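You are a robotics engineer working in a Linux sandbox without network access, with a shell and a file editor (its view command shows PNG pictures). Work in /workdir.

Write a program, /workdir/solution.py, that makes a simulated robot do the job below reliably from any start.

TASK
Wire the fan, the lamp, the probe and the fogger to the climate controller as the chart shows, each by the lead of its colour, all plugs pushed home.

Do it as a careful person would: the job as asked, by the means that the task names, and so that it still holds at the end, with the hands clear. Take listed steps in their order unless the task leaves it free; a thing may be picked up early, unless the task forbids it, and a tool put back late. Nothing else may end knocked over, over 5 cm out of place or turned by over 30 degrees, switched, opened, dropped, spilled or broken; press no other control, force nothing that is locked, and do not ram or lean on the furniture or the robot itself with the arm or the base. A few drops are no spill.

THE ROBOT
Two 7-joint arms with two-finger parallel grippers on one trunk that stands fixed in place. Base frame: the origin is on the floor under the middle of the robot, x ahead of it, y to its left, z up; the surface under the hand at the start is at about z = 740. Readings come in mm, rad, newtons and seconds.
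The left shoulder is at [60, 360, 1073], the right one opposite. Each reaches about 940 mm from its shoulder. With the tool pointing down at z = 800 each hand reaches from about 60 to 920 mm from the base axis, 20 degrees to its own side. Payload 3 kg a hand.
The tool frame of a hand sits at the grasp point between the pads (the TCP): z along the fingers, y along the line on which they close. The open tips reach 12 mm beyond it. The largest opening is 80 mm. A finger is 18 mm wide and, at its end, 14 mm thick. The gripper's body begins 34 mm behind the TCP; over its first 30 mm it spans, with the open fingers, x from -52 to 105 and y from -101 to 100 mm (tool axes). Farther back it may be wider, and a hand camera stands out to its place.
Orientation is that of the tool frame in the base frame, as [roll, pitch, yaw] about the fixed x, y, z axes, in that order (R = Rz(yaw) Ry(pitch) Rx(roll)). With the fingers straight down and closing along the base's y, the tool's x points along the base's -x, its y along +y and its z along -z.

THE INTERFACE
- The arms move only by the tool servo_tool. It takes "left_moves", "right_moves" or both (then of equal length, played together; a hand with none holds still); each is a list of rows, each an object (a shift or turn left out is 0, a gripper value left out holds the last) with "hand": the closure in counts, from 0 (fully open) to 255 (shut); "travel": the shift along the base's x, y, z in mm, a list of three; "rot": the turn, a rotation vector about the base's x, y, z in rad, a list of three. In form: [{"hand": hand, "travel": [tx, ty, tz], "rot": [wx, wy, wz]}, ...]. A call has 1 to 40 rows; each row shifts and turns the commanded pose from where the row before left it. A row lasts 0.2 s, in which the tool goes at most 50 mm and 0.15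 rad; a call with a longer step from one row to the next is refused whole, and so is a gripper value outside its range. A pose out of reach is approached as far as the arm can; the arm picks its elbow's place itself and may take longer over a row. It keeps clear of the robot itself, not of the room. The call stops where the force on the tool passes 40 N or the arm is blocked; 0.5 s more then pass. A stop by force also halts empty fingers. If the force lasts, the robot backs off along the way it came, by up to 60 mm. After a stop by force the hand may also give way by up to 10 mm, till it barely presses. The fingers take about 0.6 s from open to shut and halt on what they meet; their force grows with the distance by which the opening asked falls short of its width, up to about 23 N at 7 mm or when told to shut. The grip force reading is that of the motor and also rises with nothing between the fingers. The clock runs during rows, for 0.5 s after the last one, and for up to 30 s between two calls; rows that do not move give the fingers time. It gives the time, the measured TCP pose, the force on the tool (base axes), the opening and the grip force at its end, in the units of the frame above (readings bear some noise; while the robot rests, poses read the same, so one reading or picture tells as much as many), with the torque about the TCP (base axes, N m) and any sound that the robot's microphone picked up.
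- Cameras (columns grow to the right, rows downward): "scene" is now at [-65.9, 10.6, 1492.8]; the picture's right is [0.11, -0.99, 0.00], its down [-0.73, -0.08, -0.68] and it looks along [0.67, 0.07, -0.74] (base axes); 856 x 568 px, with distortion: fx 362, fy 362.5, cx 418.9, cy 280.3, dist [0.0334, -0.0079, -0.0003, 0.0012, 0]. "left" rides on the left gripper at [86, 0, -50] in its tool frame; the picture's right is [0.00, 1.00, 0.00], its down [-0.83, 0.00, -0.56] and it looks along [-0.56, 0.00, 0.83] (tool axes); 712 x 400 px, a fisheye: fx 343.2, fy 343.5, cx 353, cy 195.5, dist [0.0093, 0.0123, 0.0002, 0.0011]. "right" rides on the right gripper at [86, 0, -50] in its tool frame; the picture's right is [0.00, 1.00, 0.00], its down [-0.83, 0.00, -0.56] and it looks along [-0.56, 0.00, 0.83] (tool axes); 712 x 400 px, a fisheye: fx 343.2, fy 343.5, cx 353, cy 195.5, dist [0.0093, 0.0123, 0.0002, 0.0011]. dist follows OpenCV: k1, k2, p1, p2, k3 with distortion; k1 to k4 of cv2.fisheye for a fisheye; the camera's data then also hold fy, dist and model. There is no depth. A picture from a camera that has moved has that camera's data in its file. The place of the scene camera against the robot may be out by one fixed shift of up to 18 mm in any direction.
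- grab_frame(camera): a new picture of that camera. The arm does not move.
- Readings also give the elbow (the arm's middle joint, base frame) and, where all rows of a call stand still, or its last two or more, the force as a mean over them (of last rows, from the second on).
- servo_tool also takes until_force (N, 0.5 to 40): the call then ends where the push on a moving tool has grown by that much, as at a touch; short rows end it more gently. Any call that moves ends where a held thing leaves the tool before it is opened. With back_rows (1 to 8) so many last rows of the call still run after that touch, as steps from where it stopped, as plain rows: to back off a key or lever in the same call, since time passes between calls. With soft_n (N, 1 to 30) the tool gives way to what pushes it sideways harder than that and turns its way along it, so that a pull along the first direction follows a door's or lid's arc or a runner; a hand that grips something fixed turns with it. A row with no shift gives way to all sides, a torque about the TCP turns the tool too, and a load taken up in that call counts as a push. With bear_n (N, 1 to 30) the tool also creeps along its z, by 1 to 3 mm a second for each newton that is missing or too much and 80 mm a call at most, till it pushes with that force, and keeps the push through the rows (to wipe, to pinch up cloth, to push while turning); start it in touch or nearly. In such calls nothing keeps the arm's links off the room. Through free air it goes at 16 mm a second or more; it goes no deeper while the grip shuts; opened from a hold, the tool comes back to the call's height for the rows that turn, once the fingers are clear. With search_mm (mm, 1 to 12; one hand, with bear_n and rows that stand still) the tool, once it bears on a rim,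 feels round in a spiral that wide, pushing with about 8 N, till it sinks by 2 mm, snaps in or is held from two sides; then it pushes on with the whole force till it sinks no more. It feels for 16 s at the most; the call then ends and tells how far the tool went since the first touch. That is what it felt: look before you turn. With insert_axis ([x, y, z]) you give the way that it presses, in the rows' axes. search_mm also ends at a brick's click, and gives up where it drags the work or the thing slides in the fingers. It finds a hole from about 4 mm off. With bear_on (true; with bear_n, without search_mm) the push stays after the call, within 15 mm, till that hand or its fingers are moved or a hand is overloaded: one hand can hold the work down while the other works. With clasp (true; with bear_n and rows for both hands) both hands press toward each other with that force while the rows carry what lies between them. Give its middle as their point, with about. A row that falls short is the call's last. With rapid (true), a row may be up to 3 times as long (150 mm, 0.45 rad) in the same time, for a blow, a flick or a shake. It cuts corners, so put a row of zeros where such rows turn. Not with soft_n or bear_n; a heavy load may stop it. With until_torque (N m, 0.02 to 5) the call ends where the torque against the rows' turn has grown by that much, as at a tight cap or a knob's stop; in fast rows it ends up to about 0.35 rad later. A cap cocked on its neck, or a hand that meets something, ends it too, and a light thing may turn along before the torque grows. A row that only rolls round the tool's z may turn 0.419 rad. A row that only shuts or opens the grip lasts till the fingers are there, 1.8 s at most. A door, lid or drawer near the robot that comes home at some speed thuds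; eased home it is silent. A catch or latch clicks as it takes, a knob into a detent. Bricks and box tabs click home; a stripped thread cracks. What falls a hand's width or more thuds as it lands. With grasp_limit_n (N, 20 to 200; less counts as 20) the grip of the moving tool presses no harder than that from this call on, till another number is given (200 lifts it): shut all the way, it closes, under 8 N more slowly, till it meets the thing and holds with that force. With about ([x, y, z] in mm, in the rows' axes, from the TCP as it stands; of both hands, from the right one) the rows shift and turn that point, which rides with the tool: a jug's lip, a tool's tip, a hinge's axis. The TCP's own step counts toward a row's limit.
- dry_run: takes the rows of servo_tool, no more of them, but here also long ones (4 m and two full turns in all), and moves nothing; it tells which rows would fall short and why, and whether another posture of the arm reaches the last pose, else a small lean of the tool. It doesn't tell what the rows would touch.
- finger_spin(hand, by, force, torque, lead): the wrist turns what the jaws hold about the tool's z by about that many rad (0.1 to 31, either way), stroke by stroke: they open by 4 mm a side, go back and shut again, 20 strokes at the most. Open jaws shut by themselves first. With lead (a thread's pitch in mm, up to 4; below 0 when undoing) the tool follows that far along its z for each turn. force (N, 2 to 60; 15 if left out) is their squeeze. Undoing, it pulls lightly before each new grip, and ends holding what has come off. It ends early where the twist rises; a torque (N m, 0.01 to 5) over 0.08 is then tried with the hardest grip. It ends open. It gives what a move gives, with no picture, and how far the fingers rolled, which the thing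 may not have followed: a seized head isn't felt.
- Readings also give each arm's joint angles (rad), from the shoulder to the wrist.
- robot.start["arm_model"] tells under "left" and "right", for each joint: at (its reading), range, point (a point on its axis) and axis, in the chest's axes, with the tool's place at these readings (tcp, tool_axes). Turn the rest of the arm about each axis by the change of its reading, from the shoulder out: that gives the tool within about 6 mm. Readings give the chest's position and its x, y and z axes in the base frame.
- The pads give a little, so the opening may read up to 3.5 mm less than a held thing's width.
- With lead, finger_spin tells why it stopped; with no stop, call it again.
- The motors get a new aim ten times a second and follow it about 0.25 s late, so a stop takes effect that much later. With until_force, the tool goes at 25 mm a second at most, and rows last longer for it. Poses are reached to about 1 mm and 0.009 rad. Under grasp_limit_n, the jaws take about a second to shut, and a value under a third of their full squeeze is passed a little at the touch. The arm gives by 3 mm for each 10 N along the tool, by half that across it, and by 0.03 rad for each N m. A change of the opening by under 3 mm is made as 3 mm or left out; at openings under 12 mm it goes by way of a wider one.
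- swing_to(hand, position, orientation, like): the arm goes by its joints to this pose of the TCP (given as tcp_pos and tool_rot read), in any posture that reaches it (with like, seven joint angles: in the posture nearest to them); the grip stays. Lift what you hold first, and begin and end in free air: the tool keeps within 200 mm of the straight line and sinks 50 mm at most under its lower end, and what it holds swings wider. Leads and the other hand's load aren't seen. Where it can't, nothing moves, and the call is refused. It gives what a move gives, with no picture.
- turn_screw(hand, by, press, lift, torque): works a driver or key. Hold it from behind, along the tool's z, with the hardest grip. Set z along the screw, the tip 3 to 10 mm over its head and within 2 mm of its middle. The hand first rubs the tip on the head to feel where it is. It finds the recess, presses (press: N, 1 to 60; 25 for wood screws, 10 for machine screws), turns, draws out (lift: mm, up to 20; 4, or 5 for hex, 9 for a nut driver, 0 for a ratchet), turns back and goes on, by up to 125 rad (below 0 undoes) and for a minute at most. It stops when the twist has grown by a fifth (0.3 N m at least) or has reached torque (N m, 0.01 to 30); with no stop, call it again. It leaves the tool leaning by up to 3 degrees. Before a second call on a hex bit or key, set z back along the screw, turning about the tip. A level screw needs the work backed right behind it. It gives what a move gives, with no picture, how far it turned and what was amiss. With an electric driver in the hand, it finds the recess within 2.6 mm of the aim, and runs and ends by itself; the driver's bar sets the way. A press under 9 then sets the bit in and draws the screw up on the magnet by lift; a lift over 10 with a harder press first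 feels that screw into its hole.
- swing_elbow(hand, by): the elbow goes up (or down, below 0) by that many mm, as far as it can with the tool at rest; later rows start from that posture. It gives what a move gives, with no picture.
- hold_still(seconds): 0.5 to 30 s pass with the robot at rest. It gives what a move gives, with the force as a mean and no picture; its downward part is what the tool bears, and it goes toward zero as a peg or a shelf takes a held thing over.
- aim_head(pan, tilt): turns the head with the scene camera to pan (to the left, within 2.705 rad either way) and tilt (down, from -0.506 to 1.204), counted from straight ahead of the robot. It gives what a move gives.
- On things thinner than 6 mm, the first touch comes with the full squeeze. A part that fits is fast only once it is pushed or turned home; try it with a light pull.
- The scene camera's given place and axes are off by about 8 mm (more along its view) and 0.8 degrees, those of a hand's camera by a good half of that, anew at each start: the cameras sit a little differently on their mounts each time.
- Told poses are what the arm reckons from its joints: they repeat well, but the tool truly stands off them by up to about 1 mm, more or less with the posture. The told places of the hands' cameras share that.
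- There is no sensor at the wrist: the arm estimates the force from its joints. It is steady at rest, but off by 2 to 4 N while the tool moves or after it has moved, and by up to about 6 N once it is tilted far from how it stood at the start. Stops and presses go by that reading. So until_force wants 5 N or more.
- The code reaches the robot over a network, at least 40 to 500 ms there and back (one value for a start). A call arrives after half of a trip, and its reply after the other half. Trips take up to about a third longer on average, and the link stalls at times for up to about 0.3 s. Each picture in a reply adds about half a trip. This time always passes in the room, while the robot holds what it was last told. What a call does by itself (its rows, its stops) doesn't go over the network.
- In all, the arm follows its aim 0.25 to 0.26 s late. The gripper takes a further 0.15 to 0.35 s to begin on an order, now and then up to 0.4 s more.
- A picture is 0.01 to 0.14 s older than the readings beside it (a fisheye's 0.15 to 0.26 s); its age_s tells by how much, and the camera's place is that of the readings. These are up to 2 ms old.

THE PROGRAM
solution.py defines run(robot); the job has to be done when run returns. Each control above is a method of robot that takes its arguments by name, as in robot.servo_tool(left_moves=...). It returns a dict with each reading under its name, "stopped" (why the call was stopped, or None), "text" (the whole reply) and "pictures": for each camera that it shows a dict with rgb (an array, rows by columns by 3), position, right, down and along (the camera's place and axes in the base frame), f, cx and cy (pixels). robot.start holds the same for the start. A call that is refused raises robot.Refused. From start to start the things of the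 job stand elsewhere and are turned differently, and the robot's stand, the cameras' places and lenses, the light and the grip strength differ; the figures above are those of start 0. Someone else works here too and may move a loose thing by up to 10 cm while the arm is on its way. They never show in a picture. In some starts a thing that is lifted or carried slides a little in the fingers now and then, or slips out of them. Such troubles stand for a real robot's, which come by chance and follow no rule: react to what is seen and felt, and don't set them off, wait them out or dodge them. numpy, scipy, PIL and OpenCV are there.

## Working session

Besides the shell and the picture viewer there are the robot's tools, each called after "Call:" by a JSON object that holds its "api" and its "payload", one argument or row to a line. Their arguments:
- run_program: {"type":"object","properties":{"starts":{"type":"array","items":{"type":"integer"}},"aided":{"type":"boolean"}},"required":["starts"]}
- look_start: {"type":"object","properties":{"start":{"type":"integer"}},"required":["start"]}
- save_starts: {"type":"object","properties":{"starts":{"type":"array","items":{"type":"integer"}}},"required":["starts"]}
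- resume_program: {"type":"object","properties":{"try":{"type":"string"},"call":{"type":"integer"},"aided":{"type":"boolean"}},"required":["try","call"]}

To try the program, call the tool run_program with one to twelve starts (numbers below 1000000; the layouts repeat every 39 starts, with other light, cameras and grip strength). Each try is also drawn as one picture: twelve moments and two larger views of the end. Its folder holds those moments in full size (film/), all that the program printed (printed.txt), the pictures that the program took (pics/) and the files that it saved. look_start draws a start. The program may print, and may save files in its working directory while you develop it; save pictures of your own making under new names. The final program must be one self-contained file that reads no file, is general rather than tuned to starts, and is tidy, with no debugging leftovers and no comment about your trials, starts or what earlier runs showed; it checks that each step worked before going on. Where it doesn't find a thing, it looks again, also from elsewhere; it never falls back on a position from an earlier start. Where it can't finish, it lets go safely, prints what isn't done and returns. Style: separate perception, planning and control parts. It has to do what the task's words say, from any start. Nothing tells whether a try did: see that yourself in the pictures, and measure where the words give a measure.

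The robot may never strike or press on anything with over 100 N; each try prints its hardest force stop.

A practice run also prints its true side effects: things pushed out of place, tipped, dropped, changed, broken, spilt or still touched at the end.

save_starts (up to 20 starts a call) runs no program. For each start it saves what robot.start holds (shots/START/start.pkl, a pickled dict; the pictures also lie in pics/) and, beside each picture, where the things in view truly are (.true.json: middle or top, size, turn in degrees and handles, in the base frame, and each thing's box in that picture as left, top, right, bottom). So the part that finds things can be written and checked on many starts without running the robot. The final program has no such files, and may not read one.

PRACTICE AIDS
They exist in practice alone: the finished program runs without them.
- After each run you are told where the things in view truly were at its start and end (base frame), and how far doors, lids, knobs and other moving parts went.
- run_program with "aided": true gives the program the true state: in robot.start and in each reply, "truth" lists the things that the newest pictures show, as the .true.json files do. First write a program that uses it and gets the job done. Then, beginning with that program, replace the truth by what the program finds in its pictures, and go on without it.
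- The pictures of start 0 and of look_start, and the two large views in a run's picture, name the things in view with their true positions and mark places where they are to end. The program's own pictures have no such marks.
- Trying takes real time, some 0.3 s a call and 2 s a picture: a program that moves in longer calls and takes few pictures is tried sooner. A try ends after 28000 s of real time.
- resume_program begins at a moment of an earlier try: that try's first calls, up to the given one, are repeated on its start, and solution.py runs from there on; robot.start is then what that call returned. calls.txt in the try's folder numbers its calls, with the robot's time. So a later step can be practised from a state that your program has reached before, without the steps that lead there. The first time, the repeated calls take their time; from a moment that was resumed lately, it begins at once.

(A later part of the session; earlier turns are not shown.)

```bash
cd /workdir && ls && wc -l src/*.py && cat build.sh && cat src/g_job.py
```

```text
build.sh
dev
pics
runs
shots
solution.py
src
src_v1
start0
view
  125 src/a_base.py
  326 src/b_view.py
  327 src/c_leads.py
   58 src/d_kin.py
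  380 src/e_plan.py
  124 src/f_arm.py
  301 src/g_job.py
 1641 total
#!/bin/sh
cd /workdir
if [ "$1" = final ]; then cat src/*.py > solution.py; else cat src/*.py dev/dbg.py dev/hooks.py > solution.py; fi
python -m py_compile solution.py && rm -rf __pycache__


# --------------------------------------------------------------------------
# Control: looking round
# --------------------------------------------------------------------------

# Stations of the left hand as (x, y, z, heading, tilt in degrees); the right hand's mirror them.
# The first ones and the parking place are in the base frame.
FIRST_STATIONS = [(500, 200, 910, 0, 15), (450, 150, 950, -15, 15), (560, 250, 950, 15, 10), (420, 230, 900, 0, 10)]
PARKED = (450, 500, 1040, 0, -15)
RING_STATIONS = [(-150, 170, 130, 0, 15), (-110, 240, 100, 0, 28), (-90, 150, 150, -35, 0), (-120, 190, 130, 35, 15)]
SPARE_RING_STATIONS = [(-120, 280, 120, 0, 15), (-130, 150, 110, -20, 20), (-170, 220, 170, 10, 10)]
CHART_STATIONS = [(-140, 160, 300, -20, 45), (-110, 130, 270, -20, 45), (-160, 180, 330, -15, 40)]
TABLE_STATION = (-150, 200, 300, 0, -15)
SPARE_TABLE_STATIONS = [(-170, 260, 280, -20, -20), (-130, 170, 260, 15, -20)]
TABLE_AREA = ((-480, -600), (90, 590))
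TRAVEL_HEIGHT = 250.0


def station(hand, x, y, z, heading, tilt):
    return tool_pose([x, SIDE[hand] * y, z], SIDE[hand] * np.radians(heading), np.radians(tilt))


class Scout:
    """Takes the hands through free air, and to where their cameras see the things."""

    def __init__(self, arms):
        self.arms, self.rig = arms, arms.rig

    def go_over(self, hand, pose, opening):
        """Go to a pose near the table from above."""
        above = [p.shifted(max(TRAVEL_HEIGHT - p.pos[2], 0.0) * UP) for p in (self.arms.pose(hand), pose)]
        self.arms.move(hand, *above, pose, opening=opening)

    def withdraw(self, hand):
        """Bring a hand up to its station over the table, with the arm in its plain posture."""
        pose, goal = self.arms.pose(hand), station(hand, *TABLE_STATION)
        clear = tool_pose([min(pose.pos[0], -90), pose.pos[1], TRAVEL_HEIGHT], bearing(-pose.rot[:, 0]))
        try:
            self.arms.move(hand, *([pose.shifted(50 * UP), clear] if pose.pos[2] < TRAVEL_HEIGHT else []), goal)
        except Trouble:
            if self.arms.pose(hand).pos[2] < TRAVEL_HEIGHT - 100:
                raise
        if self.arms.twisted(hand) or self.arms.pose(hand).gap(goal)[0] > 10:
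            self.arms.swing(hand, goal)

    def park(self):
        paths = {hand: [self.rig.bench.inverse() @ station(hand, *PARKED)] for hand in HANDS}
        if any(self.arms.pose(hand).gap(path[0])[0] > 10 for hand, path in paths.items()):
            self.arms.move_both(paths)

    def _look_from(self, values):
        """Both cameras' views from a station, or from as near to it as the hands come."""
        try:
            self.arms.move_both({hand: [station(hand, *values)] for hand in HANDS}, opening=FULL_OPENING)
        except Trouble as trouble:
            print(f"on the way to look: {trouble}")
        return [self.arms.look(hand) for hand in HANDS]

    def _look_down(self):
        """Views from the station over the table."""
        views = self._look_from(TABLE_STATION)
        for hand in HANDS:
            if self.arms.twisted(hand):
                self.arms.swing(hand, station(hand, *TABLE_STATION))
        return views

    def _find_bench(self):
        for values in FIRST_STATIONS:
            views = self._look_from(values)
            for view in views:
                frame = controller_frame(rings_over_table(view, TABLE_Z))
                if frame:
                    self.rig.bench = frame
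                    return views
        raise Trouble("the controller was not found")

    def _find_sockets(self):
        views = self._find_bench()
        for view in views:
            self.rig.add(view)
        for count, values in enumerate(RING_STATIONS + SPARE_RING_STATIONS, 1):
            views += self._look_from(values)
            for view in views[-2:]:
                self.rig.add(view)
            sockets = self.rig.sockets()
            if count >= len(RING_STATIONS) and read_labels(sockets, views):
                return sockets
        raise Trouble("the sockets and their labels could not be made out")

    def find_targets(self):
        """The two sockets that the chart gives to each colour."""
        sockets = self._find_sockets()
        self._look_down()
        for values in CHART_STATIONS:
            chart = first(read_chart(view) for view in self._look_from(values))
            if chart:
                return {colour: [s for s in sockets if s.port == port] for port, colour in chart.items()}
        raise Trouble("the chart could not be read")

    def _look_closely(self, hand, socket):
        self.go_over(hand, plug_poses(socket.seat())[0], FULL_OPENING)
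        view = self.arms.look(hand)
        self.withdraw(hand)
        self.park()
        return view

    def find_leads(self, planner):
        """Look over the table, and further while a lead is not made out. Ends with the hands parked."""
        views = self._look_down()
        self.park()
        views += [self.arms.look(hand) for hand in HANDS]
        leads = leads_in(views, planner.targets, TABLE_AREA)
        doubtful = planner.home - {plug.socket for lead in leads for plug in lead.seated if plug.looks_home}
        if doubtful:
            views += [self._look_closely(planner.serving[socket][0], socket) for socket in doubtful]
            leads = leads_in(views, planner.targets, TABLE_AREA)
        for values in SPARE_TABLE_STATIONS:
            if not all(lead.made_out for lead in leads):
                views += self._look_from(values)
                leads = leads_in(views, planner.targets, TABLE_AREA)
        self.park()
        return leads


# --------------------------------------------------------------------------
# Control: handling plugs and cords
# --------------------------------------------------------------------------

PLUG_WIDTH = (12.0, 15.2)
CORD_WIDTH = (0.8, 7.0)
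PUSH = 28.0


class Handler:
    """Carries out the planner's steps; each raises Trouble as soon as a part of it has not worked."""

    def __init__(self, arms, scout):
        self.arms, self.scout = arms, scout

    def do(self, step):
        {Wiring: self._wire, Moving: self._move, Carrying: self._carry}[type(step)](step)

    def let_go(self, hand):
        """Put down what the hand may hold, clear of the devices, and open it."""
        if CORD_WIDTH[0] < self.arms.opening(hand) < GRASP_OPENING - 3:
            pose = self.arms.pose(hand)
            if pose.pos[0] > HANDY_X + 15 and pose.pos[2] > PINCH_HEIGHT + 10:
                self.arms.feel(hand, pose.shifted([HANDY_X - pose.pos[0], 0, 0]), force=15)
            pose = self.arms.pose(hand)
            if pose.pos[2] > PINCH_HEIGHT + 6:
                self.arms.feel(hand, pose.shifted((PINCH_HEIGHT + 5 - pose.pos[2]) * UP))
        if self.arms.opening(hand) < GRASP_OPENING - 3:
            self.arms.grip(hand, GRASP_OPENING)

    def _come_down(self, hand, pose):
        """Lower the hand to a pose just over the table; tells whether it got there."""
        self.arms.move(hand, pose.shifted(18 * UP), speed=100)
        self.arms.feel(hand, pose, speed=12)
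        return self.arms.pose(hand).pos[2] < pose.pos[2] + 2.5

    def _take(self, hand, pose, width):
        if not self._come_down(hand, pose):
            raise Trouble("something is under the fingers")
        self.arms.grip(hand, 0)
        self._check_hold(hand, width)

    def _check_hold(self, hand, width):
        if not width[0] < self.arms.opening(hand) < width[1]:
            raise Trouble(f"it is not held well, with the fingers {self.arms.opening(hand):.1f} mm apart")

    def _carry(self, step):
        hand = step.hand
        self.scout.go_over(hand, step.pinch.shifted(70 * UP), GRASP_OPENING)
        shift = cord_shift(self.arms.look(hand), step.colour, step.stretch)
        if shift is None:
            raise Trouble("the cord is no longer where it was")
        self._take(hand, step.pinch.shifted([*shift, 0]), CORD_WIDTH)
        self.arms.move(hand, *step.path, speed=100)
        self.arms.wait(2.0)
        self._check_hold(hand, CORD_WIDTH)
        self.arms.move(hand, *step.descent[:-1], step.descent[-1].shifted(18 * UP), speed=80)
        self.arms.feel(hand, step.descent[-1])
        self.arms.grip(hand, GRASP_OPENING)

    def _take_plug(self, step, grip):
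        """Look at a plug closely and grasp it where it is."""
        hand, plug = step.hand, step.plug
        self.scout.go_over(hand, plug_poses(plug.pose, grip)[0], GRASP_OPENING)
        view = self.arms.look(hand)
        plug = seated_plug([view], step.colour, plug.socket) if plug.socket else lying_plug_near(view, step.colour, plug)
        if plug is None:
            raise Trouble("the plug is no longer where it was")
        _, above, grasp = plug_poses(plug.pose, grip)
        self.arms.move(hand, above, speed=120)
        self._take(hand, grasp, PLUG_WIDTH)
        return above

    def _move(self, step):
        hand = step.hand
        _, above, down = plug_poses(step.target, step.grip)
        self.arms.move(hand, self._take_plug(step, step.grip), above, speed=100)
        self._check_hold(hand, PLUG_WIDTH)
        self._come_down(hand, down.shifted(0.5 * UP))
        self.arms.grip(hand, GRASP_OPENING)

    def _see_held(self, step):
        self._check_hold(step.hand, PLUG_WIDTH)
        held = held_plug(self.arms.look(step.hand), step.colour, PLUG_GRIP.inverse())
        if held is None:
            raise Trouble("the plug is not seen between the fingers as it should be")
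        return held

    def _push_in(self, step, as_taken, search):
        """Push the held plug into its socket, or draw it back if it does not snap in."""
        hand, held = step.hand, self._see_held(step)
        slide = as_taken.inverse() @ held
        if abs(slide.pos[0]) > 6.0 or abs(slide.pos[2]) > 3.0 or as_taken.gap(held)[1] > np.radians(7):
            raise Trouble("the plug has slid in the fingers")
        offset = np.array([0.0, (PLUG_GRIP @ held).pos[1], slide.pos[2] * (abs(slide.pos[2]) > 1.0)])
        home = (step.socket.seat() @ PLUG_GRIP).shifted(-offset)
        start = home.shifted([-PIN_LENGTH - 8, 0, 0])
        self.arms.move(hand, start, speed=50)
        self.arms.sounds.clear()
        self.arms.feel(hand, home.shifted([-3, 0, 0]), speed=10)
        self.arms.press(hand, PUSH, search)
        if self.arms.heard("snap") and self.arms.pose(hand).pos[0] > home.pos[0] - 8:
            return True
        self.arms.nudge(hand, [-10, 0, 0])
        self.arms.move(hand, start.shifted([-4, 0, 0]), speed=25)
        return False

    def _wire(self, step):
        hand, seat = step.hand, step.socket.seat()
        above = self._take_plug(step, PLUG_GRIP)
        as_taken = self._see_held(step)
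        before = (seat @ PLUG_GRIP).shifted([-PIN_LENGTH - 12, 0, 0])
        if step.plug.socket:
            self.arms.move(hand, before, speed=25)
        else:
            self.arms.move(hand, above, before.shifted([-15, 0, PLUG_CARRY_HEIGHT - before.pos[2]]), before, speed=100)
        if not any(self._push_in(step, as_taken, search) for search in (None, 4.0, None)):
            raise Trouble("the plug did not snap in")
        self.arms.grip(hand, GRASP_OPENING)
        self.arms.nudge(hand, [-12, 0, 12])
        self.arms.move(hand, self.arms.pose(hand).shifted([-8, 0, 25]), plug_poses(seat)[0], speed=100)
        plug = seated_plug([self.arms.look(hand)], step.colour, step.socket)
        if plug is None or not plug.looks_home:
            raise Trouble("the plug is not seen in its socket")


# --------------------------------------------------------------------------
# The job
# --------------------------------------------------------------------------

MOST_STEPS = 60


def take_step(step, planner, handler, scout):
    try:
        handler.do(step)
        planner.note_success(step)
    except Trouble as trouble:
        print(f"{step.colour} lead, {step.purpose}: {trouble}")
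        planner.note_setback(step)
        handler.let_go(step.hand)
    scout.withdraw(step.hand)


def clear_hands(handler, scout):
    for hand in HANDS:
        try:
            handler.let_go(hand)
            if scout.arms.pose(hand).pos[2] < TRAVEL_HEIGHT:
                scout.withdraw(hand)
        except Trouble as trouble:
            print(f"the {hand} hand could not be drawn back: {trouble}")


def run(robot):
    arms = Arms(robot, Rig())
    scout = Scout(arms)
    handler = Handler(arms, scout)
    try:
        planner = Planner(arms.reaches, scout.find_targets())
    except Trouble as trouble:
        print(f"Not done: no lead is wired, as {trouble}.")
        return
    for _ in range(MOST_STEPS):
        try:
            step = planner.next_step(scout.find_leads(planner))
            if step is None:
                break
            take_step(step, planner, handler, scout)
        except Trouble as trouble:
            print(trouble)
            clear_hands(handler, scout)
    for colour, socket in planner.undone():
        print(f"Not done: the {colour} lead is not home in {socket}.")
    if not planner.undone():
        print("All four leads are wired.")
```

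```bash
cd /workdir && cat src/a_base.py src/f_arm.py
```

```text
"""Wire the fan, lamp, probe and fogger to the climate controller as the chart shows.

The hand cameras find the sockets and read their labels and the chart. The
leads are then wired one by one, always the uppermost first; a lead that is in
the way or out of reach is carried elsewhere by its cord.

Lengths are in mm and angles in rad. Once the sockets are found, all poses are
in the bench frame: its origin is on the table under the middle of the
controller's front, x points into the devices, y along their row and z up.
"""
import itertools
from collections import Counter
from dataclasses import dataclass, field

import cv2
import numpy as np
from scipy import ndimage
from scipy.optimize import least_squares, linear_sum_assignment
from scipy.spatial import ConvexHull, KDTree
from scipy.spatial.transform import Rotation

HANDS = ("left", "right")
SIDE = {"left": 1.0, "right": -1.0}
PORTS = ("FAN", "LAMP", "PROBE", "FOG")
HUES = {"red": 2.0, "yellow": 46.0, "green": 138.0, "blue": 220.0}
LEAST_SATURATION = {"red": 0.3, "yellow": 0.3, "green": 0.17, "blue": 0.27}
COLOURS = tuple(HUES)
TABLE_Z = 740.0

# The parts.
SOCKET_HEIGHT = 32.0
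RING_RADIUS = 8.0
BODY_HALF = np.array([14.0, 7.0, 7.0])
BODY_ROUNDING = 1.5
BOOT_END = 24.0
PIN_LENGTH = 14.0
CORD_RADIUS = 2.25
CORD_LENGTH = 400.0

# The gripper.
FULL_OPENING = 80.0
FINGER_THICKNESS = 14.0
FINGER_HALF_WIDTH = 9.0
FINGER_REACH = 12.3

UP = np.array([0.0, 0.0, 1.0])


class Trouble(Exception):
    """A step did not work; the job goes on with a fresh look."""


# --------------------------------------------------------------------------
# Geometry
# --------------------------------------------------------------------------

def turn(axis, angle):
    return Rotation.from_euler(axis, angle).as_matrix()


def rotation_vector(matrix):
    return Rotation.from_matrix(matrix).as_rotvec()


def wrap(angle):
    return (angle + np.pi) % (2 * np.pi) - np.pi


def direction(heading):
    return np.stack([np.cos(heading), np.sin(heading)], axis=-1)


def bearing(vector):
    return np.arctan2(vector[1], vector[0])


def distances(points, others):
    """From each point to the nearest of the others."""
    return KDTree(others).query(points)[0] if len(others) and len(points) else np.full(len(points), np.inf)


def within_hull(points, corners, margin):
    sides = ConvexHull(corners).equations
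    return (points @ sides[:, :2].T + sides[:, 2]).max(axis=1) < margin


@dataclass
class Pose:
    pos: np.ndarray
    rot: np.ndarray

    def __post_init__(self):
        self.pos = np.asarray(self.pos, float)

    def __matmul__(self, other):
        return Pose(self.apply(other.pos), self.rot @ other.rot)

    def apply(self, points):
        return np.asarray(points, float) @ self.rot.T + self.pos

    def inverse(self):
        return Pose(-self.pos @ self.rot, self.rot.T)

    def shifted(self, shift):
        return Pose(self.pos + shift, self.rot)

    def gap(self, other):
        """Distance and angle to another pose."""
        return (np.linalg.norm(other.pos - self.pos),
                np.linalg.norm(rotation_vector(other.rot @ self.rot.T)))

    @property
    def heading(self):
        return bearing(self.rot[:, 0])


def tool_pose(pos, heading=0.0, tilt=0.0):
    """Fingers down, tipped toward the heading by tilt, with the camera behind."""
    return Pose(pos, turn("z", heading) @ turn("y", -tilt) @ np.diag([-1.0, 1.0, -1.0]))


def patch_points(centre, heading, along, across):
    """A grid of points in the plane around a centre, turned to a heading."""
    a, b = np.meshgrid(along, across)
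    return centre + a.reshape(-1, 1) * direction(heading) + b.reshape(-1, 1) * direction(heading + np.pi / 2)


# --------------------------------------------------------------------------
# Control: arms and cameras
# --------------------------------------------------------------------------

# How far a hand may go to the other side while the other is parked, and to its own.
FARTHEST_ACROSS = 280.0
FARTHEST_OUT = 520.0
WRIST = np.array([0.0, 0.0, -220.0])


class Arms:
    """The robot's two arms and hand cameras, in the bench frame."""

    def __init__(self, robot, rig):
        self.robot, self.rig, self.reading = robot, rig, robot.start
        self.sounds = []
        chest = Pose(robot.start["chest position"], np.array(robot.start["chest axes"]).T)
        self.kinematics = {hand: Kinematics(robot.start["arm_model"][hand], chest) for hand in HANDS}

    def _told(self, hand):
        return Pose(self.reading[f"{hand}_tcp_pos"], turn("xyz", self.reading[f"{hand}_tool_rot"]))

    def _call(self, control, **arguments):
        try:
            return getattr(self.robot, control)(**arguments)
        except self.robot.Refused as refusal:
            raise Trouble(f"{control} was refused: {refusal}") from refusal

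    def pose(self, hand):
        return self.rig.bench.inverse() @ self._told(hand)

    def opening(self, hand):
        return self.reading[f"{hand}_grip_width"]

    def reaches(self, hand, *poses):
        poses = [self.rig.bench @ pose for pose in poses]
        sideways = SIDE[hand] * np.array([pose.apply([0 * WRIST, WRIST])[:, 1] for pose in poses])
        return (-FARTHEST_ACROSS < sideways.min() and sideways.max() < FARTHEST_OUT
                and all(self.kinematics[hand].reaches(pose) for pose in poses))

    def heard(self, sound):
        return any(sound in line for line in self.sounds)

    def look(self, hand):
        picture = self._call("grab_frame", camera=hand)["pictures"][hand]
        return self.rig.place(View(hand, picture, self._told(hand), self.opening(hand)))

    def _rows(self, hand, path, speed):
        rows, here = [], self.pose(hand)
        for there in path:
            travel = self.rig.bench.rot @ (there.pos - here.pos)
            rot = self.rig.bench.rot @ rotation_vector(there.rot @ here.rot.T)
            count = int(max(np.linalg.norm(travel) / (0.2 * speed), np.linalg.norm(rot) / 0.12)) + 1
            rows += [{"travel": list(travel / count), "rot": list(rot / count)} for _ in range(count)]
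            here = there
        return rows

    def _play(self, rows, **options):
        """Play rows for one or both hands; tells whether they ran to their end."""
        length = max(len(part) for part in rows.values())
        rows = {hand: part + [{}] * (length - len(part)) for hand, part in rows.items()}
        for start in range(0, length, 40):
            calls = {f"{hand}_moves": part[start:start + 40] for hand, part in rows.items()}
            self.reading = self._call("servo_tool", **calls, **options)
            self.sounds += [line for line in self.reading["text"].splitlines() if line.startswith("heard")]
            if self.reading["stopped"]:
                return False
        return True

    def move_both(self, paths, speed=200.0, opening=None):
        """Move hands through lists of poses, and make sure that they arrive."""
        rows = {hand: self._rows(hand, path, speed) + [{}] for hand, path in paths.items()}
        if opening is not None:
            for part in rows.values():
                part[0] = {**part[0], "hand": closure(opening)}
        if not self._play(rows):
            raise Trouble(self.reading["stopped"])
        for hand, path in paths.items():
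            distance, angle = self.pose(hand).gap(path[-1])
            if distance > 6.0 or angle > 0.06:
                raise Trouble(f"the {hand} hand fell short by {distance:.0f} mm and {angle:.2f} rad")

    def move(self, hand, *path, **options):
        self.move_both({hand: path}, **options)

    def feel(self, hand, *path, force=8.0, speed=20.0):
        """Move slowly until the force on the tool grows; tells whether it did."""
        return not self._play({hand: self._rows(hand, path, speed)}, until_force=force)

    def nudge(self, hand, shift):
        """Shift the arm's aim, which after a push lies ahead of the tool."""
        self._play({hand: [{"travel": list(self.rig.bench.rot @ shift)}]})

    def wait(self, seconds):
        self.reading = self._call("hold_still", seconds=seconds)

    def grip(self, hand, opening):
        """Open or shut the fingers, once more if a push on the hand halts them."""
        rows = {hand: [{"hand": closure(opening)}]}
        if not self._play(rows):
            self._play(rows)

    def press(self, hand, force, search=None):
        """Push toward the devices with a force, feeling round for a hole if search is given."""
        options = {} if search is None else {"search_mm": search}
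        self._play({hand: [{}] * 4}, bear_n=force, insert_axis=list(self.rig.bench.rot[:, 0]), **options)

    def twisted(self, hand):
        """Whether the arm has wound itself up, so that its elbow might swing far out."""
        return (np.abs(self.reading[f"{hand}_joint angles"])[[2, 4]] > [0.6, 1.5]).any()

    def swing(self, hand, pose):
        """Go to a pose in free air by the joints, into the plain posture."""
        target = self.rig.bench @ pose
        joints = self.kinematics[hand].posture(target)
        options = {} if joints is None else {"like": list(joints)}
        self.reading = self._call("swing_to", hand=hand, position=list(target.pos), **options,
                                  orientation=list(Rotation.from_matrix(target.rot).as_euler("xyz")))


def closure(opening):
    return int(round(255 * (1 - opening / FULL_OPENING)))
```

```bash
cd /workdir && cat src/e_plan.py
```

```text
# --------------------------------------------------------------------------
# Planning: grasps and the order of the work
# --------------------------------------------------------------------------

# A plug is wired with the hand tipped forward, so that the hand stays clear of the devices.
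PLUG_TILT = np.radians(28)
PLUG_GRIP = tool_pose([-7.5, 0, 9.0], 0, PLUG_TILT)
# To be moved, it is taken so high that the fingertips pass over cords.
HIGH_GRIPS = [tool_pose([-2, 0, 11.0]), tool_pose([2, 0, 11.0], np.pi), tool_pose([-2, 0, 13.5], 0, PLUG_TILT)]
GRASP_OPENING = 24.0
PINCH_HEIGHT = 12.8
PLUG_CARRY_HEIGHT = 75.0
LEAD_CARRY_HEIGHT = 250.0
DEVICE_HEIGHT = 205.0
HAND_CORNERS = np.array([(x, side * y, z) for side in (-1, 1) for x, y, z in (
    (-9, 26, 12), (9, 26, 12), (-52, 25, -46), (105, 30, -40), (-25, 101, -34), (25, 101, -34),
    (-32, 101, -95), (32, 101, -95), (-55, 55, -160), (55, 55, -160))])

# A lead that is lowered by its middle comes to lie like this, about the point between its plugs.
LAID_SIDE = np.array([(-24, 48), (-70, 59), (-120, 67), (-160, 52), (-181, 0)])
LAID_PLUG = (43.0, np.radians(-11))
LAID_DEPTH = -LAID_SIDE[-1, 0]

# Plugs lie best this far before their sockets, and no farther than this.
HANDY_X = -95.0
FARTHEST_X = -155.0
PLACES = [np.array([x, y]) for x in (HANDY_X, -130.0, -170.0, -210.0) for y in np.arange(-460.0, 461, 20)]
TRIES = 2


@dataclass
class Step:
    purpose: str
    hand: str
    colour: str


@dataclass
class Wiring(Step):
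    """Take a plug, off the table or out of its socket, and push it home."""
    plug: Plug
    socket: Socket


@dataclass
class Moving(Step):
    """Take a plug with a grip and put it down in another pose."""
    plug: Plug
    grip: Pose
    target: Pose


@dataclass
class Carrying(Step):
    """Pinch a stretch of cord, lift and carry it along one list of poses, and lay it down along another."""
    stretch: np.ndarray
    pinch: Pose
    path: list
    descent: list


@dataclass
class Way:
    """A way to wire a loose lead: as it lies, or from a better place, once the blockers have left its zone."""
    lead: Lead
    zone: np.ndarray
    blockers: list
    wiring: Wiring = None
    place: np.ndarray = None

    @property
    def effort(self):
        return len(self.blockers) + (0.0 if self.wiring else 0.9)


def plug_poses(pose, grip=PLUG_GRIP):
    """The hand's poses as it looks at a plug, stands over it and holds it."""
    grasp = pose @ grip
    heading = bearing(-grasp.rot[:, 0])
    look = tool_pose(pose.pos + [*(-40 * direction(heading)), 70], heading)
    return look, grasp.shifted((PLUG_CARRY_HEIGHT - grasp.pos[2]) * UP), grasp


def clear_of_devices(*poses):
    corners = np.concatenate([pose.apply(HAND_CORNERS) for pose in poses])
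    return ((corners[:, 0] < -4) | (corners[:, 2] > DEVICE_HEIGHT)).all()


def fingers_fit(centre, heading, lead, others, margin=0.0):
    """Whether the open fingers find room on both sides of a part of a lead, with no other lead between them."""
    along, outer = np.linspace(-10, 14, 6), GRASP_OPENING / 2 + FINGER_THICKNESS
    across = np.linspace(-outer, outer, 13)
    whole = patch_points(centre, heading, along, across)
    fingers = patch_points(centre, heading, along, across[np.abs(across) >= GRASP_OPENING / 2])
    return (distances(fingers, lead.points).min() > CORD_RADIUS + 2
            and all(distances(whole, other.points).min() > CORD_RADIUS + 3 + margin for other in others))


def laid_lead(colour, place):
    """The lead as it will lie when it is put down at a place."""
    corners = np.concatenate([LAID_SIDE, LAID_SIDE[-2::-1] * [1, -1]])
    cord = np.concatenate([np.linspace(a, b, 12) for a, b in zip(corners, corners[1:])]) + place
    plugs = [Plug(lying(place[0], place[1] + side * LAID_PLUG[0], side * LAID_PLUG[1])) for side in (1, -1)]
    return Lead(colour, plugs, cord, whole=True)


def swing_path(centre, outward, radius, angles, heading):
    """Poses on an upright arc, as a cord's end describes it about its other end."""
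    return [tool_pose([*(centre + outward * radius * np.cos(angle)), PINCH_HEIGHT + radius * np.sin(angle)], heading)
            for angle in np.radians(angles)]


def others_than(lead, leads):
    return [other for other in leads if other.colour != lead.colour]


def on_top(lead, leads):
    return not any(other.colour in lead.under and not other.seated for other in leads)


def first(steps):
    return next(filter(None, steps), None)


class Planner:
    """Chooses the next step from how the leads lie, and keeps account of what is done."""

    def __init__(self, reaches, targets):
        self.reaches = reaches
        self.targets = {colour: sorted(pair, key=lambda s: -s.pos[1]) for colour, pair in targets.items()}
        self.serving = {socket: [hand for hand in sorted(HANDS, key=lambda hand: -SIDE[hand] * socket.pos[1])
                                 if reaches(hand, *plug_poses(socket.seat()))]
                        for pair in targets.values() for socket in pair}
        self.home, self.pile = set(), []
        self.tries, self.setbacks = Counter(), Counter()

    def next_step(self, leads):
        """The step to take, or None if there is none."""
        self.home &= {plug.socket for lead in leads for plug in lead.seated if plug.looks_home}
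        for lead in leads:
            if lead.colour in self.pile:
                lead.under &= set(self.pile[self.pile.index(lead.colour):])
        step = first(self._steps(leads))
        if step is None and self.tries:
            self.tries.clear()
            step = first(self._steps(leads))
        if step:
            self.tries[step.colour, step.purpose] += 1
        return step

    def note_setback(self, step):
        self.setbacks[step.colour] += 1

    def note_success(self, step):
        self.pile = [colour for colour in self.pile if colour != step.colour] + [step.colour]
        self.tries[step.colour, "wire"] = 0
        if isinstance(step, Wiring):
            self.home.add(step.socket)
            self.tries.clear()

    def undone(self):
        return [(colour, socket) for colour, pair in self.targets.items() for socket in pair if socket not in self.home]

    # What comes first

    def _steps(self, leads):
        """Possible steps, best first; None stands for one that cannot be done."""
        for lead in leads:
            yield from (self._reseating(lead, plug) for plug in lead.seated if plug.socket not in self.home)
        for lead in leads:
            if len(lead.seated) == 1:
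                socket = next(s for s in self.targets[lead.colour] if s is not lead.seated[0].socket)
                for plug in lead.loose:
                    yield self._wiring(lead, leads, plug, socket) if self._may(lead, "wire") else None
                    yield self._moving(lead, leads, plug, socket)
                yield self._dragging(lead, leads)
        loose = [lead for lead in leads if lead.loose and not lead.seated]
        for way in sorted((way for lead in loose for way in self._ways(lead, leads)), key=lambda way: way.effort):
            for blocker in way.blockers:
                yield self._parking(blocker, leads, way.zone) if on_top(blocker, leads) else None
            if not way.blockers:
                yield way.wiring or self._carrying("bring", way.lead, leads, way.place)
        for lead in sorted(loose, key=lambda lead: len(lead.under)):
            yield from self._makeshifts(lead, leads)

    def _makeshifts(self, lead, leads):
        """Steps for a loose lead that cannot be brought to lie just right."""
        if self._may(lead, "wire") and on_top(lead, leads):
            yield first(self._wiring(lead, leads, *pair) for pair in self._openers(lead))
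        yield self._parking(lead, leads)
        for plug, socket in sorted(self._pairs(lead), key=lambda pair: -abs(pair[0].xy[1] - pair[1].pos[1])):
            yield self._moving(lead, leads, plug, socket)
        yield self._dragging(lead, leads)

    def _may(self, lead, purpose):
        """Whether a kind of step is worth another try before anything new is wired."""
        return self.tries[lead.colour, purpose] < TRIES

    def _ways(self, lead, leads):
        wired = [other for other in leads if other.seated]
        wiring, zone = self._may(lead, "wire") and self._first_wiring(lead, wired), self._zone(lead)
        if wiring:
            yield Way(lead, zone, self._blockers(lead, leads, zone), wiring=wiring)
        if self._may(lead, "bring"):
            ready = ((place, laid) for _, place in self._places(lead) for laid in [laid_lead(lead.colour, place)]
                     if self._can_let_go(laid, wired) and self._first_wiring(laid, wired, margin=12.0))
            for place, laid in itertools.islice(ready, 0, 7, 3):
                yield Way(lead, self._zone(laid), self._blockers(lead, leads, self._zone(laid)), place=place)

    def _zone(self, lead):
        """Corners of the area that a lead and the fingers sweep as it is wired."""
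        left, right = (socket.pos[1] for socket in self.targets[lead.colour])
        depth = BOOT_END + np.sqrt(max(CORD_LENGTH ** 2 - (left - right) ** 2, 0.0)) / 2
        final = [(0, left), (0, right), (-0.7 * depth, left), (-0.7 * depth, right), (-depth, (left + right) / 2)]
        fingers = [patch_points(plug.xy, plug.pose.heading, [-12, 8], [-20, 20]) for plug in lead.plugs]
        return np.concatenate([lead.points, final, *fingers])

    @staticmethod
    def _blockers(lead, leads, zone):
        """The loose leads that must be moved before a lead is wired within a zone."""
        loose = [other for other in others_than(lead, leads) if other.loose and not other.seated]
        found = [other for other in loose if other.colour in lead.under or within_hull(other.points, zone, 15).any()]
        for blocker in found:
            found += [other for other in loose if other.colour in blocker.under and other not in found]
        return found

    # Steps that take a plug

    def _pairs(self, lead):
        """A loose lead's plugs, each with its socket, from left to right."""
        return list(zip(sorted(lead.plugs, key=lambda plug: -plug.xy[1]), self.targets[lead.colour]))

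    def _openers(self, lead, margin=0.0):
        """The pairs that can be wired first without crossing or dragging the other plug, nearest first."""
        pairs, found = self._pairs(lead), []
        for side, (plug, socket), (other, _) in zip((1, -1), pairs, pairs[::-1]):
            reach = socket.pos[:2] - other.xy
            if side * reach[1] > 35 + margin / 2 and np.linalg.norm(reach) < 0.86 * CORD_LENGTH - margin:
                found.append((plug, socket))
        return sorted(found, key=lambda pair: abs(pair[0].xy[1] - pair[1].pos[1]))

    def _wiring(self, lead, leads, plug, socket, margin=0.0):
        """Wiring this plug to this socket, if a hand can do it."""
        poses = plug_poses(plug.pose)
        if (abs(plug.pose.heading) < np.radians(75) and clear_of_devices(*poses)
                and fingers_fit(poses[-1].pos[:2], plug.pose.heading, lead, others_than(lead, leads), margin)):
            for hand in self.serving[socket]:
                if self.reaches(hand, *poses):
                    return Wiring("wire", hand, lead.colour, plug, socket)
        return None

    def _first_wiring(self, lead, leads, margin=0.0):
        """The first of a loose lead's two wirings, if it lies well for both."""
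        if not lead.whole or abs(lead.plugs[0].xy[1] - lead.plugs[1].xy[1]) < 40 or any(
                abs(plug.pose.heading) > np.radians(45) or plug.xy[0] < FARTHEST_X for plug in lead.plugs):
            return None
        for opener, _ in self._openers(lead, margin)[:1]:
            steps = {plug: self._wiring(lead, leads, plug, socket, margin) for plug, socket in self._pairs(lead)}
            if all(steps.values()):
                return steps[opener]
        return None

    def _reseating(self, lead, plug):
        """Pushing a plug in anew that is in its socket, but not known to be home."""
        hands = self.serving[plug.socket]
        return Wiring("reseat", hands[0], lead.colour, plug, plug.socket) if hands and self._may(lead, "reseat") else None

    def _moving(self, lead, leads, plug, socket):
        """Putting a plug down where it can be taken to be wired, or at least turned toward that."""
        if not self._may(lead, "move"):
            return None
        partner = Lead(lead.colour, [other for other in lead.plugs if other is not plug])
        others = others_than(lead, leads) + [partner]
        bodies = [Lead(other.colour, other.plugs) for other in others]
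        grips = [grip for grip in HIGH_GRIPS if clear_of_devices(*plug_poses(plug.pose, grip))
                 and fingers_fit((plug.pose @ grip).pos[:2], plug.pose.heading, partner, bodies)]
        places = patch_points(np.array([HANDY_X, socket.pos[1]]), 0.0, np.arange(-120, 21, 20), np.arange(-120, 121, 10))
        places = [place for place in places if all(
            np.linalg.norm(place - other.xy) < 0.8 * CORD_LENGTH and abs(place[1] - other.xy[1]) > 60
            for other in partner.seated)]
        places.sort(key=lambda place: np.linalg.norm(place - [HANDY_X, socket.pos[1]]))
        for heading in (0.0, plug.pose.heading - np.clip(plug.pose.heading, -np.pi / 2, np.pi / 2)):
            free = (lying(*place, heading) for place in places if fingers_fit(place, heading, partner, others, 15.0))
            moves = (pose for pose in free if (np.array(pose.gap(plug.pose)) > [15.0, 0.4]).any())
            for target in itertools.islice(moves, 0, 12, 3):
                halfway = lying(*(plug.xy + target.pos[:2]) / 2, (plug.pose.heading + heading) / 2)
                for grip, hand in itertools.product(grips, self.serving[socket] + list(HANDS)):
                    poses = [*plug_poses(plug.pose, grip), plug_poses(halfway, grip)[1], *plug_poses(target, grip)[1:]]
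                    if clear_of_devices(*poses) and self.reaches(hand, *poses):
                        return Moving("move", hand, lead.colour, plug, grip, target)
        return None

    # Steps that take a cord

    def _middle(self, colour):
        return np.array([HANDY_X, np.mean([socket.pos[1] for socket in self.targets[colour]])])

    def _places(self, lead):
        """Places to carry a lead to, nearest to its sockets first, with how far off they are."""
        places = [(np.abs((place - self._middle(lead.colour)) * [2, 1]).sum(), place) for place in PLACES]
        return sorted(places, key=lambda item: item[0])

    @staticmethod
    def _can_let_go(laid, others):
        """Whether the fingers and the plugs come down on bare table."""
        spots = [laid.cord[len(laid.cord) // 2]] + [plug.xy for plug in laid.plugs]
        return all((distances(spots, other.points) > [40, 20, 20]).all() for other in others)

    def _parking(self, lead, leads, zone=None):
        """Carrying a lead to a free place outside a zone, best out of everything's way."""
        if not self._may(lead, "park"):
            return None
        others, now = others_than(lead, leads), np.mean([plug.xy for plug in lead.plugs], axis=0)
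        zones = [self._zone(laid_lead(other.colour, self._middle(other.colour))) for other in others if not other.wired]
        free = []
        for cost, place in self._places(lead):
            laid = laid_lead(lead.colour, place)
            touched = [other for other in others if within_hull(other.points, laid.points, 25).any()]
            if (all(other.wired for other in touched) and self._can_let_go(laid, others)
                    and (zone is None or not within_hull(laid.points, zone, 25).any())):
                crossed = sum(within_hull(laid.points, other, 25).any() for other in zones)
                ready = self._first_wiring(laid, others, margin=12.0) is not None
                cost += 400 * crossed + (0 if ready else 150 + 600 * len(touched))
                free.append((cost + 1000 * (np.linalg.norm(place - now) < 25), place))
        places = [place for _, place in sorted(free, key=lambda item: item[0])]
        return first(self._carrying("park", lead, leads, place) for place in places[:60:2])

    def _pinches(self, lead, leads, indices):
        """Where the cord can be pinched, as (index, stretch of cord, heading of the cord)."""
        usable = [index for index in indices if 8 <= index < len(lead.cord) - 8]
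        skip = 3 * (self.setbacks[lead.colour] % 4)
        for index in usable[skip:] + usable[:skip]:
            stretch = lead.cord[index - 7:index + 8]
            heading = bearing(stretch[0] - stretch[-1])
            if fingers_fit(lead.cord[index] - 2 * direction(heading), heading, lead, others_than(lead, leads)):
                yield index, stretch, heading

    def _carrying(self, purpose, lead, leads, place):
        """Lifting a loose lead by its middle and laying it down at a place, if a hand can do it."""
        middle = len(lead.cord) // 2 if lead.whole else int(CORD_LENGTH / 4)
        indices = sorted(range(middle - 36, middle + 37, 2), key=lambda index: abs(index - middle))
        ends = np.mean([plug.xy for plug in lead.plugs], axis=0)
        for index, stretch, heading in itertools.islice(self._pinches(lead, leads, indices), 3):
            point, extra = lead.cord[index], 2 * abs(index - middle)
            radius, height = np.linalg.norm(point - ends) + 1e-6, LEAD_CARRY_HEIGHT + extra
            for hand in sorted(HANDS, key=lambda hand: -SIDE[hand] * (point[1] + place[1])):
                across = -SIDE[hand] * np.pi / 2
                start = across + wrap(2 * (heading - across)) / 2
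                lift = swing_path(ends, (point - ends) / radius, radius, [15, 30, 45, 60, 75], start)
                for pose in lift:
                    pose.pos[0] = min(pose.pos[0], max(point[0], -110.0))
                lift.append(tool_pose([*lift[-1].pos[:2], height], start))
                lower = [tool_pose([*(place + [20, 0]), height], across),
                         tool_pose([*(place + [10, 0]), height - 35], across),
                         *swing_path(place, direction(np.pi), LAID_DEPTH + extra, [75, 60, 45, 30, 15, 0.5], across)]
                pinch = tool_pose([*point, PINCH_HEIGHT], start)
                if clear_of_devices(pinch, *lift) and self.reaches(
                        hand, lower[-1], pinch, lower[0], lower[4], lift[1], lift[-1], pinch.shifted(70 * UP)):
                    return Carrying(purpose, hand, lead.colour, stretch, pinch, lift + lower[:1], lower[1:])
        return None

    def _dragging(self, lead, leads):
        """Drawing a loose end away from the devices by the cord behind it."""
        if not self._may(lead, "drag") or not len(lead.cord):
            return None
        others, least = others_than(lead, leads), max(lead.cord[0, 0] + BOOT_END - HANDY_X, 40.0)
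        for index, stretch, heading in itertools.islice(self._pinches(lead, leads, range(12, 120, 2)), 0, None, 3):
            for back, aside in itertools.product((least, least + 30), (0, 30, -30)):
                spot = lead.cord[index] + [-back, aside]
                if (any(distances([spot], other.points)[0] < 35 for other in others) or any(
                        np.linalg.norm(spot - plug.boot) > 0.9 * CORD_LENGTH - 2 * index for plug in lead.seated)):
                    continue
                for hand, start in itertools.product(HANDS, (heading, heading + np.pi)):
                    pinch, end = (tool_pose([*xy, PINCH_HEIGHT], start) for xy in (lead.cord[index], spot))
                    path = [pose.shifted(20 * UP) for pose in (pinch, end)]
                    if clear_of_devices(pinch) and self.reaches(hand, end, pinch, pinch.shifted(70 * UP)):
                        return Carrying("drag", hand, lead.colour, stretch, pinch, path, [end.shifted(UP)])
        return None
```

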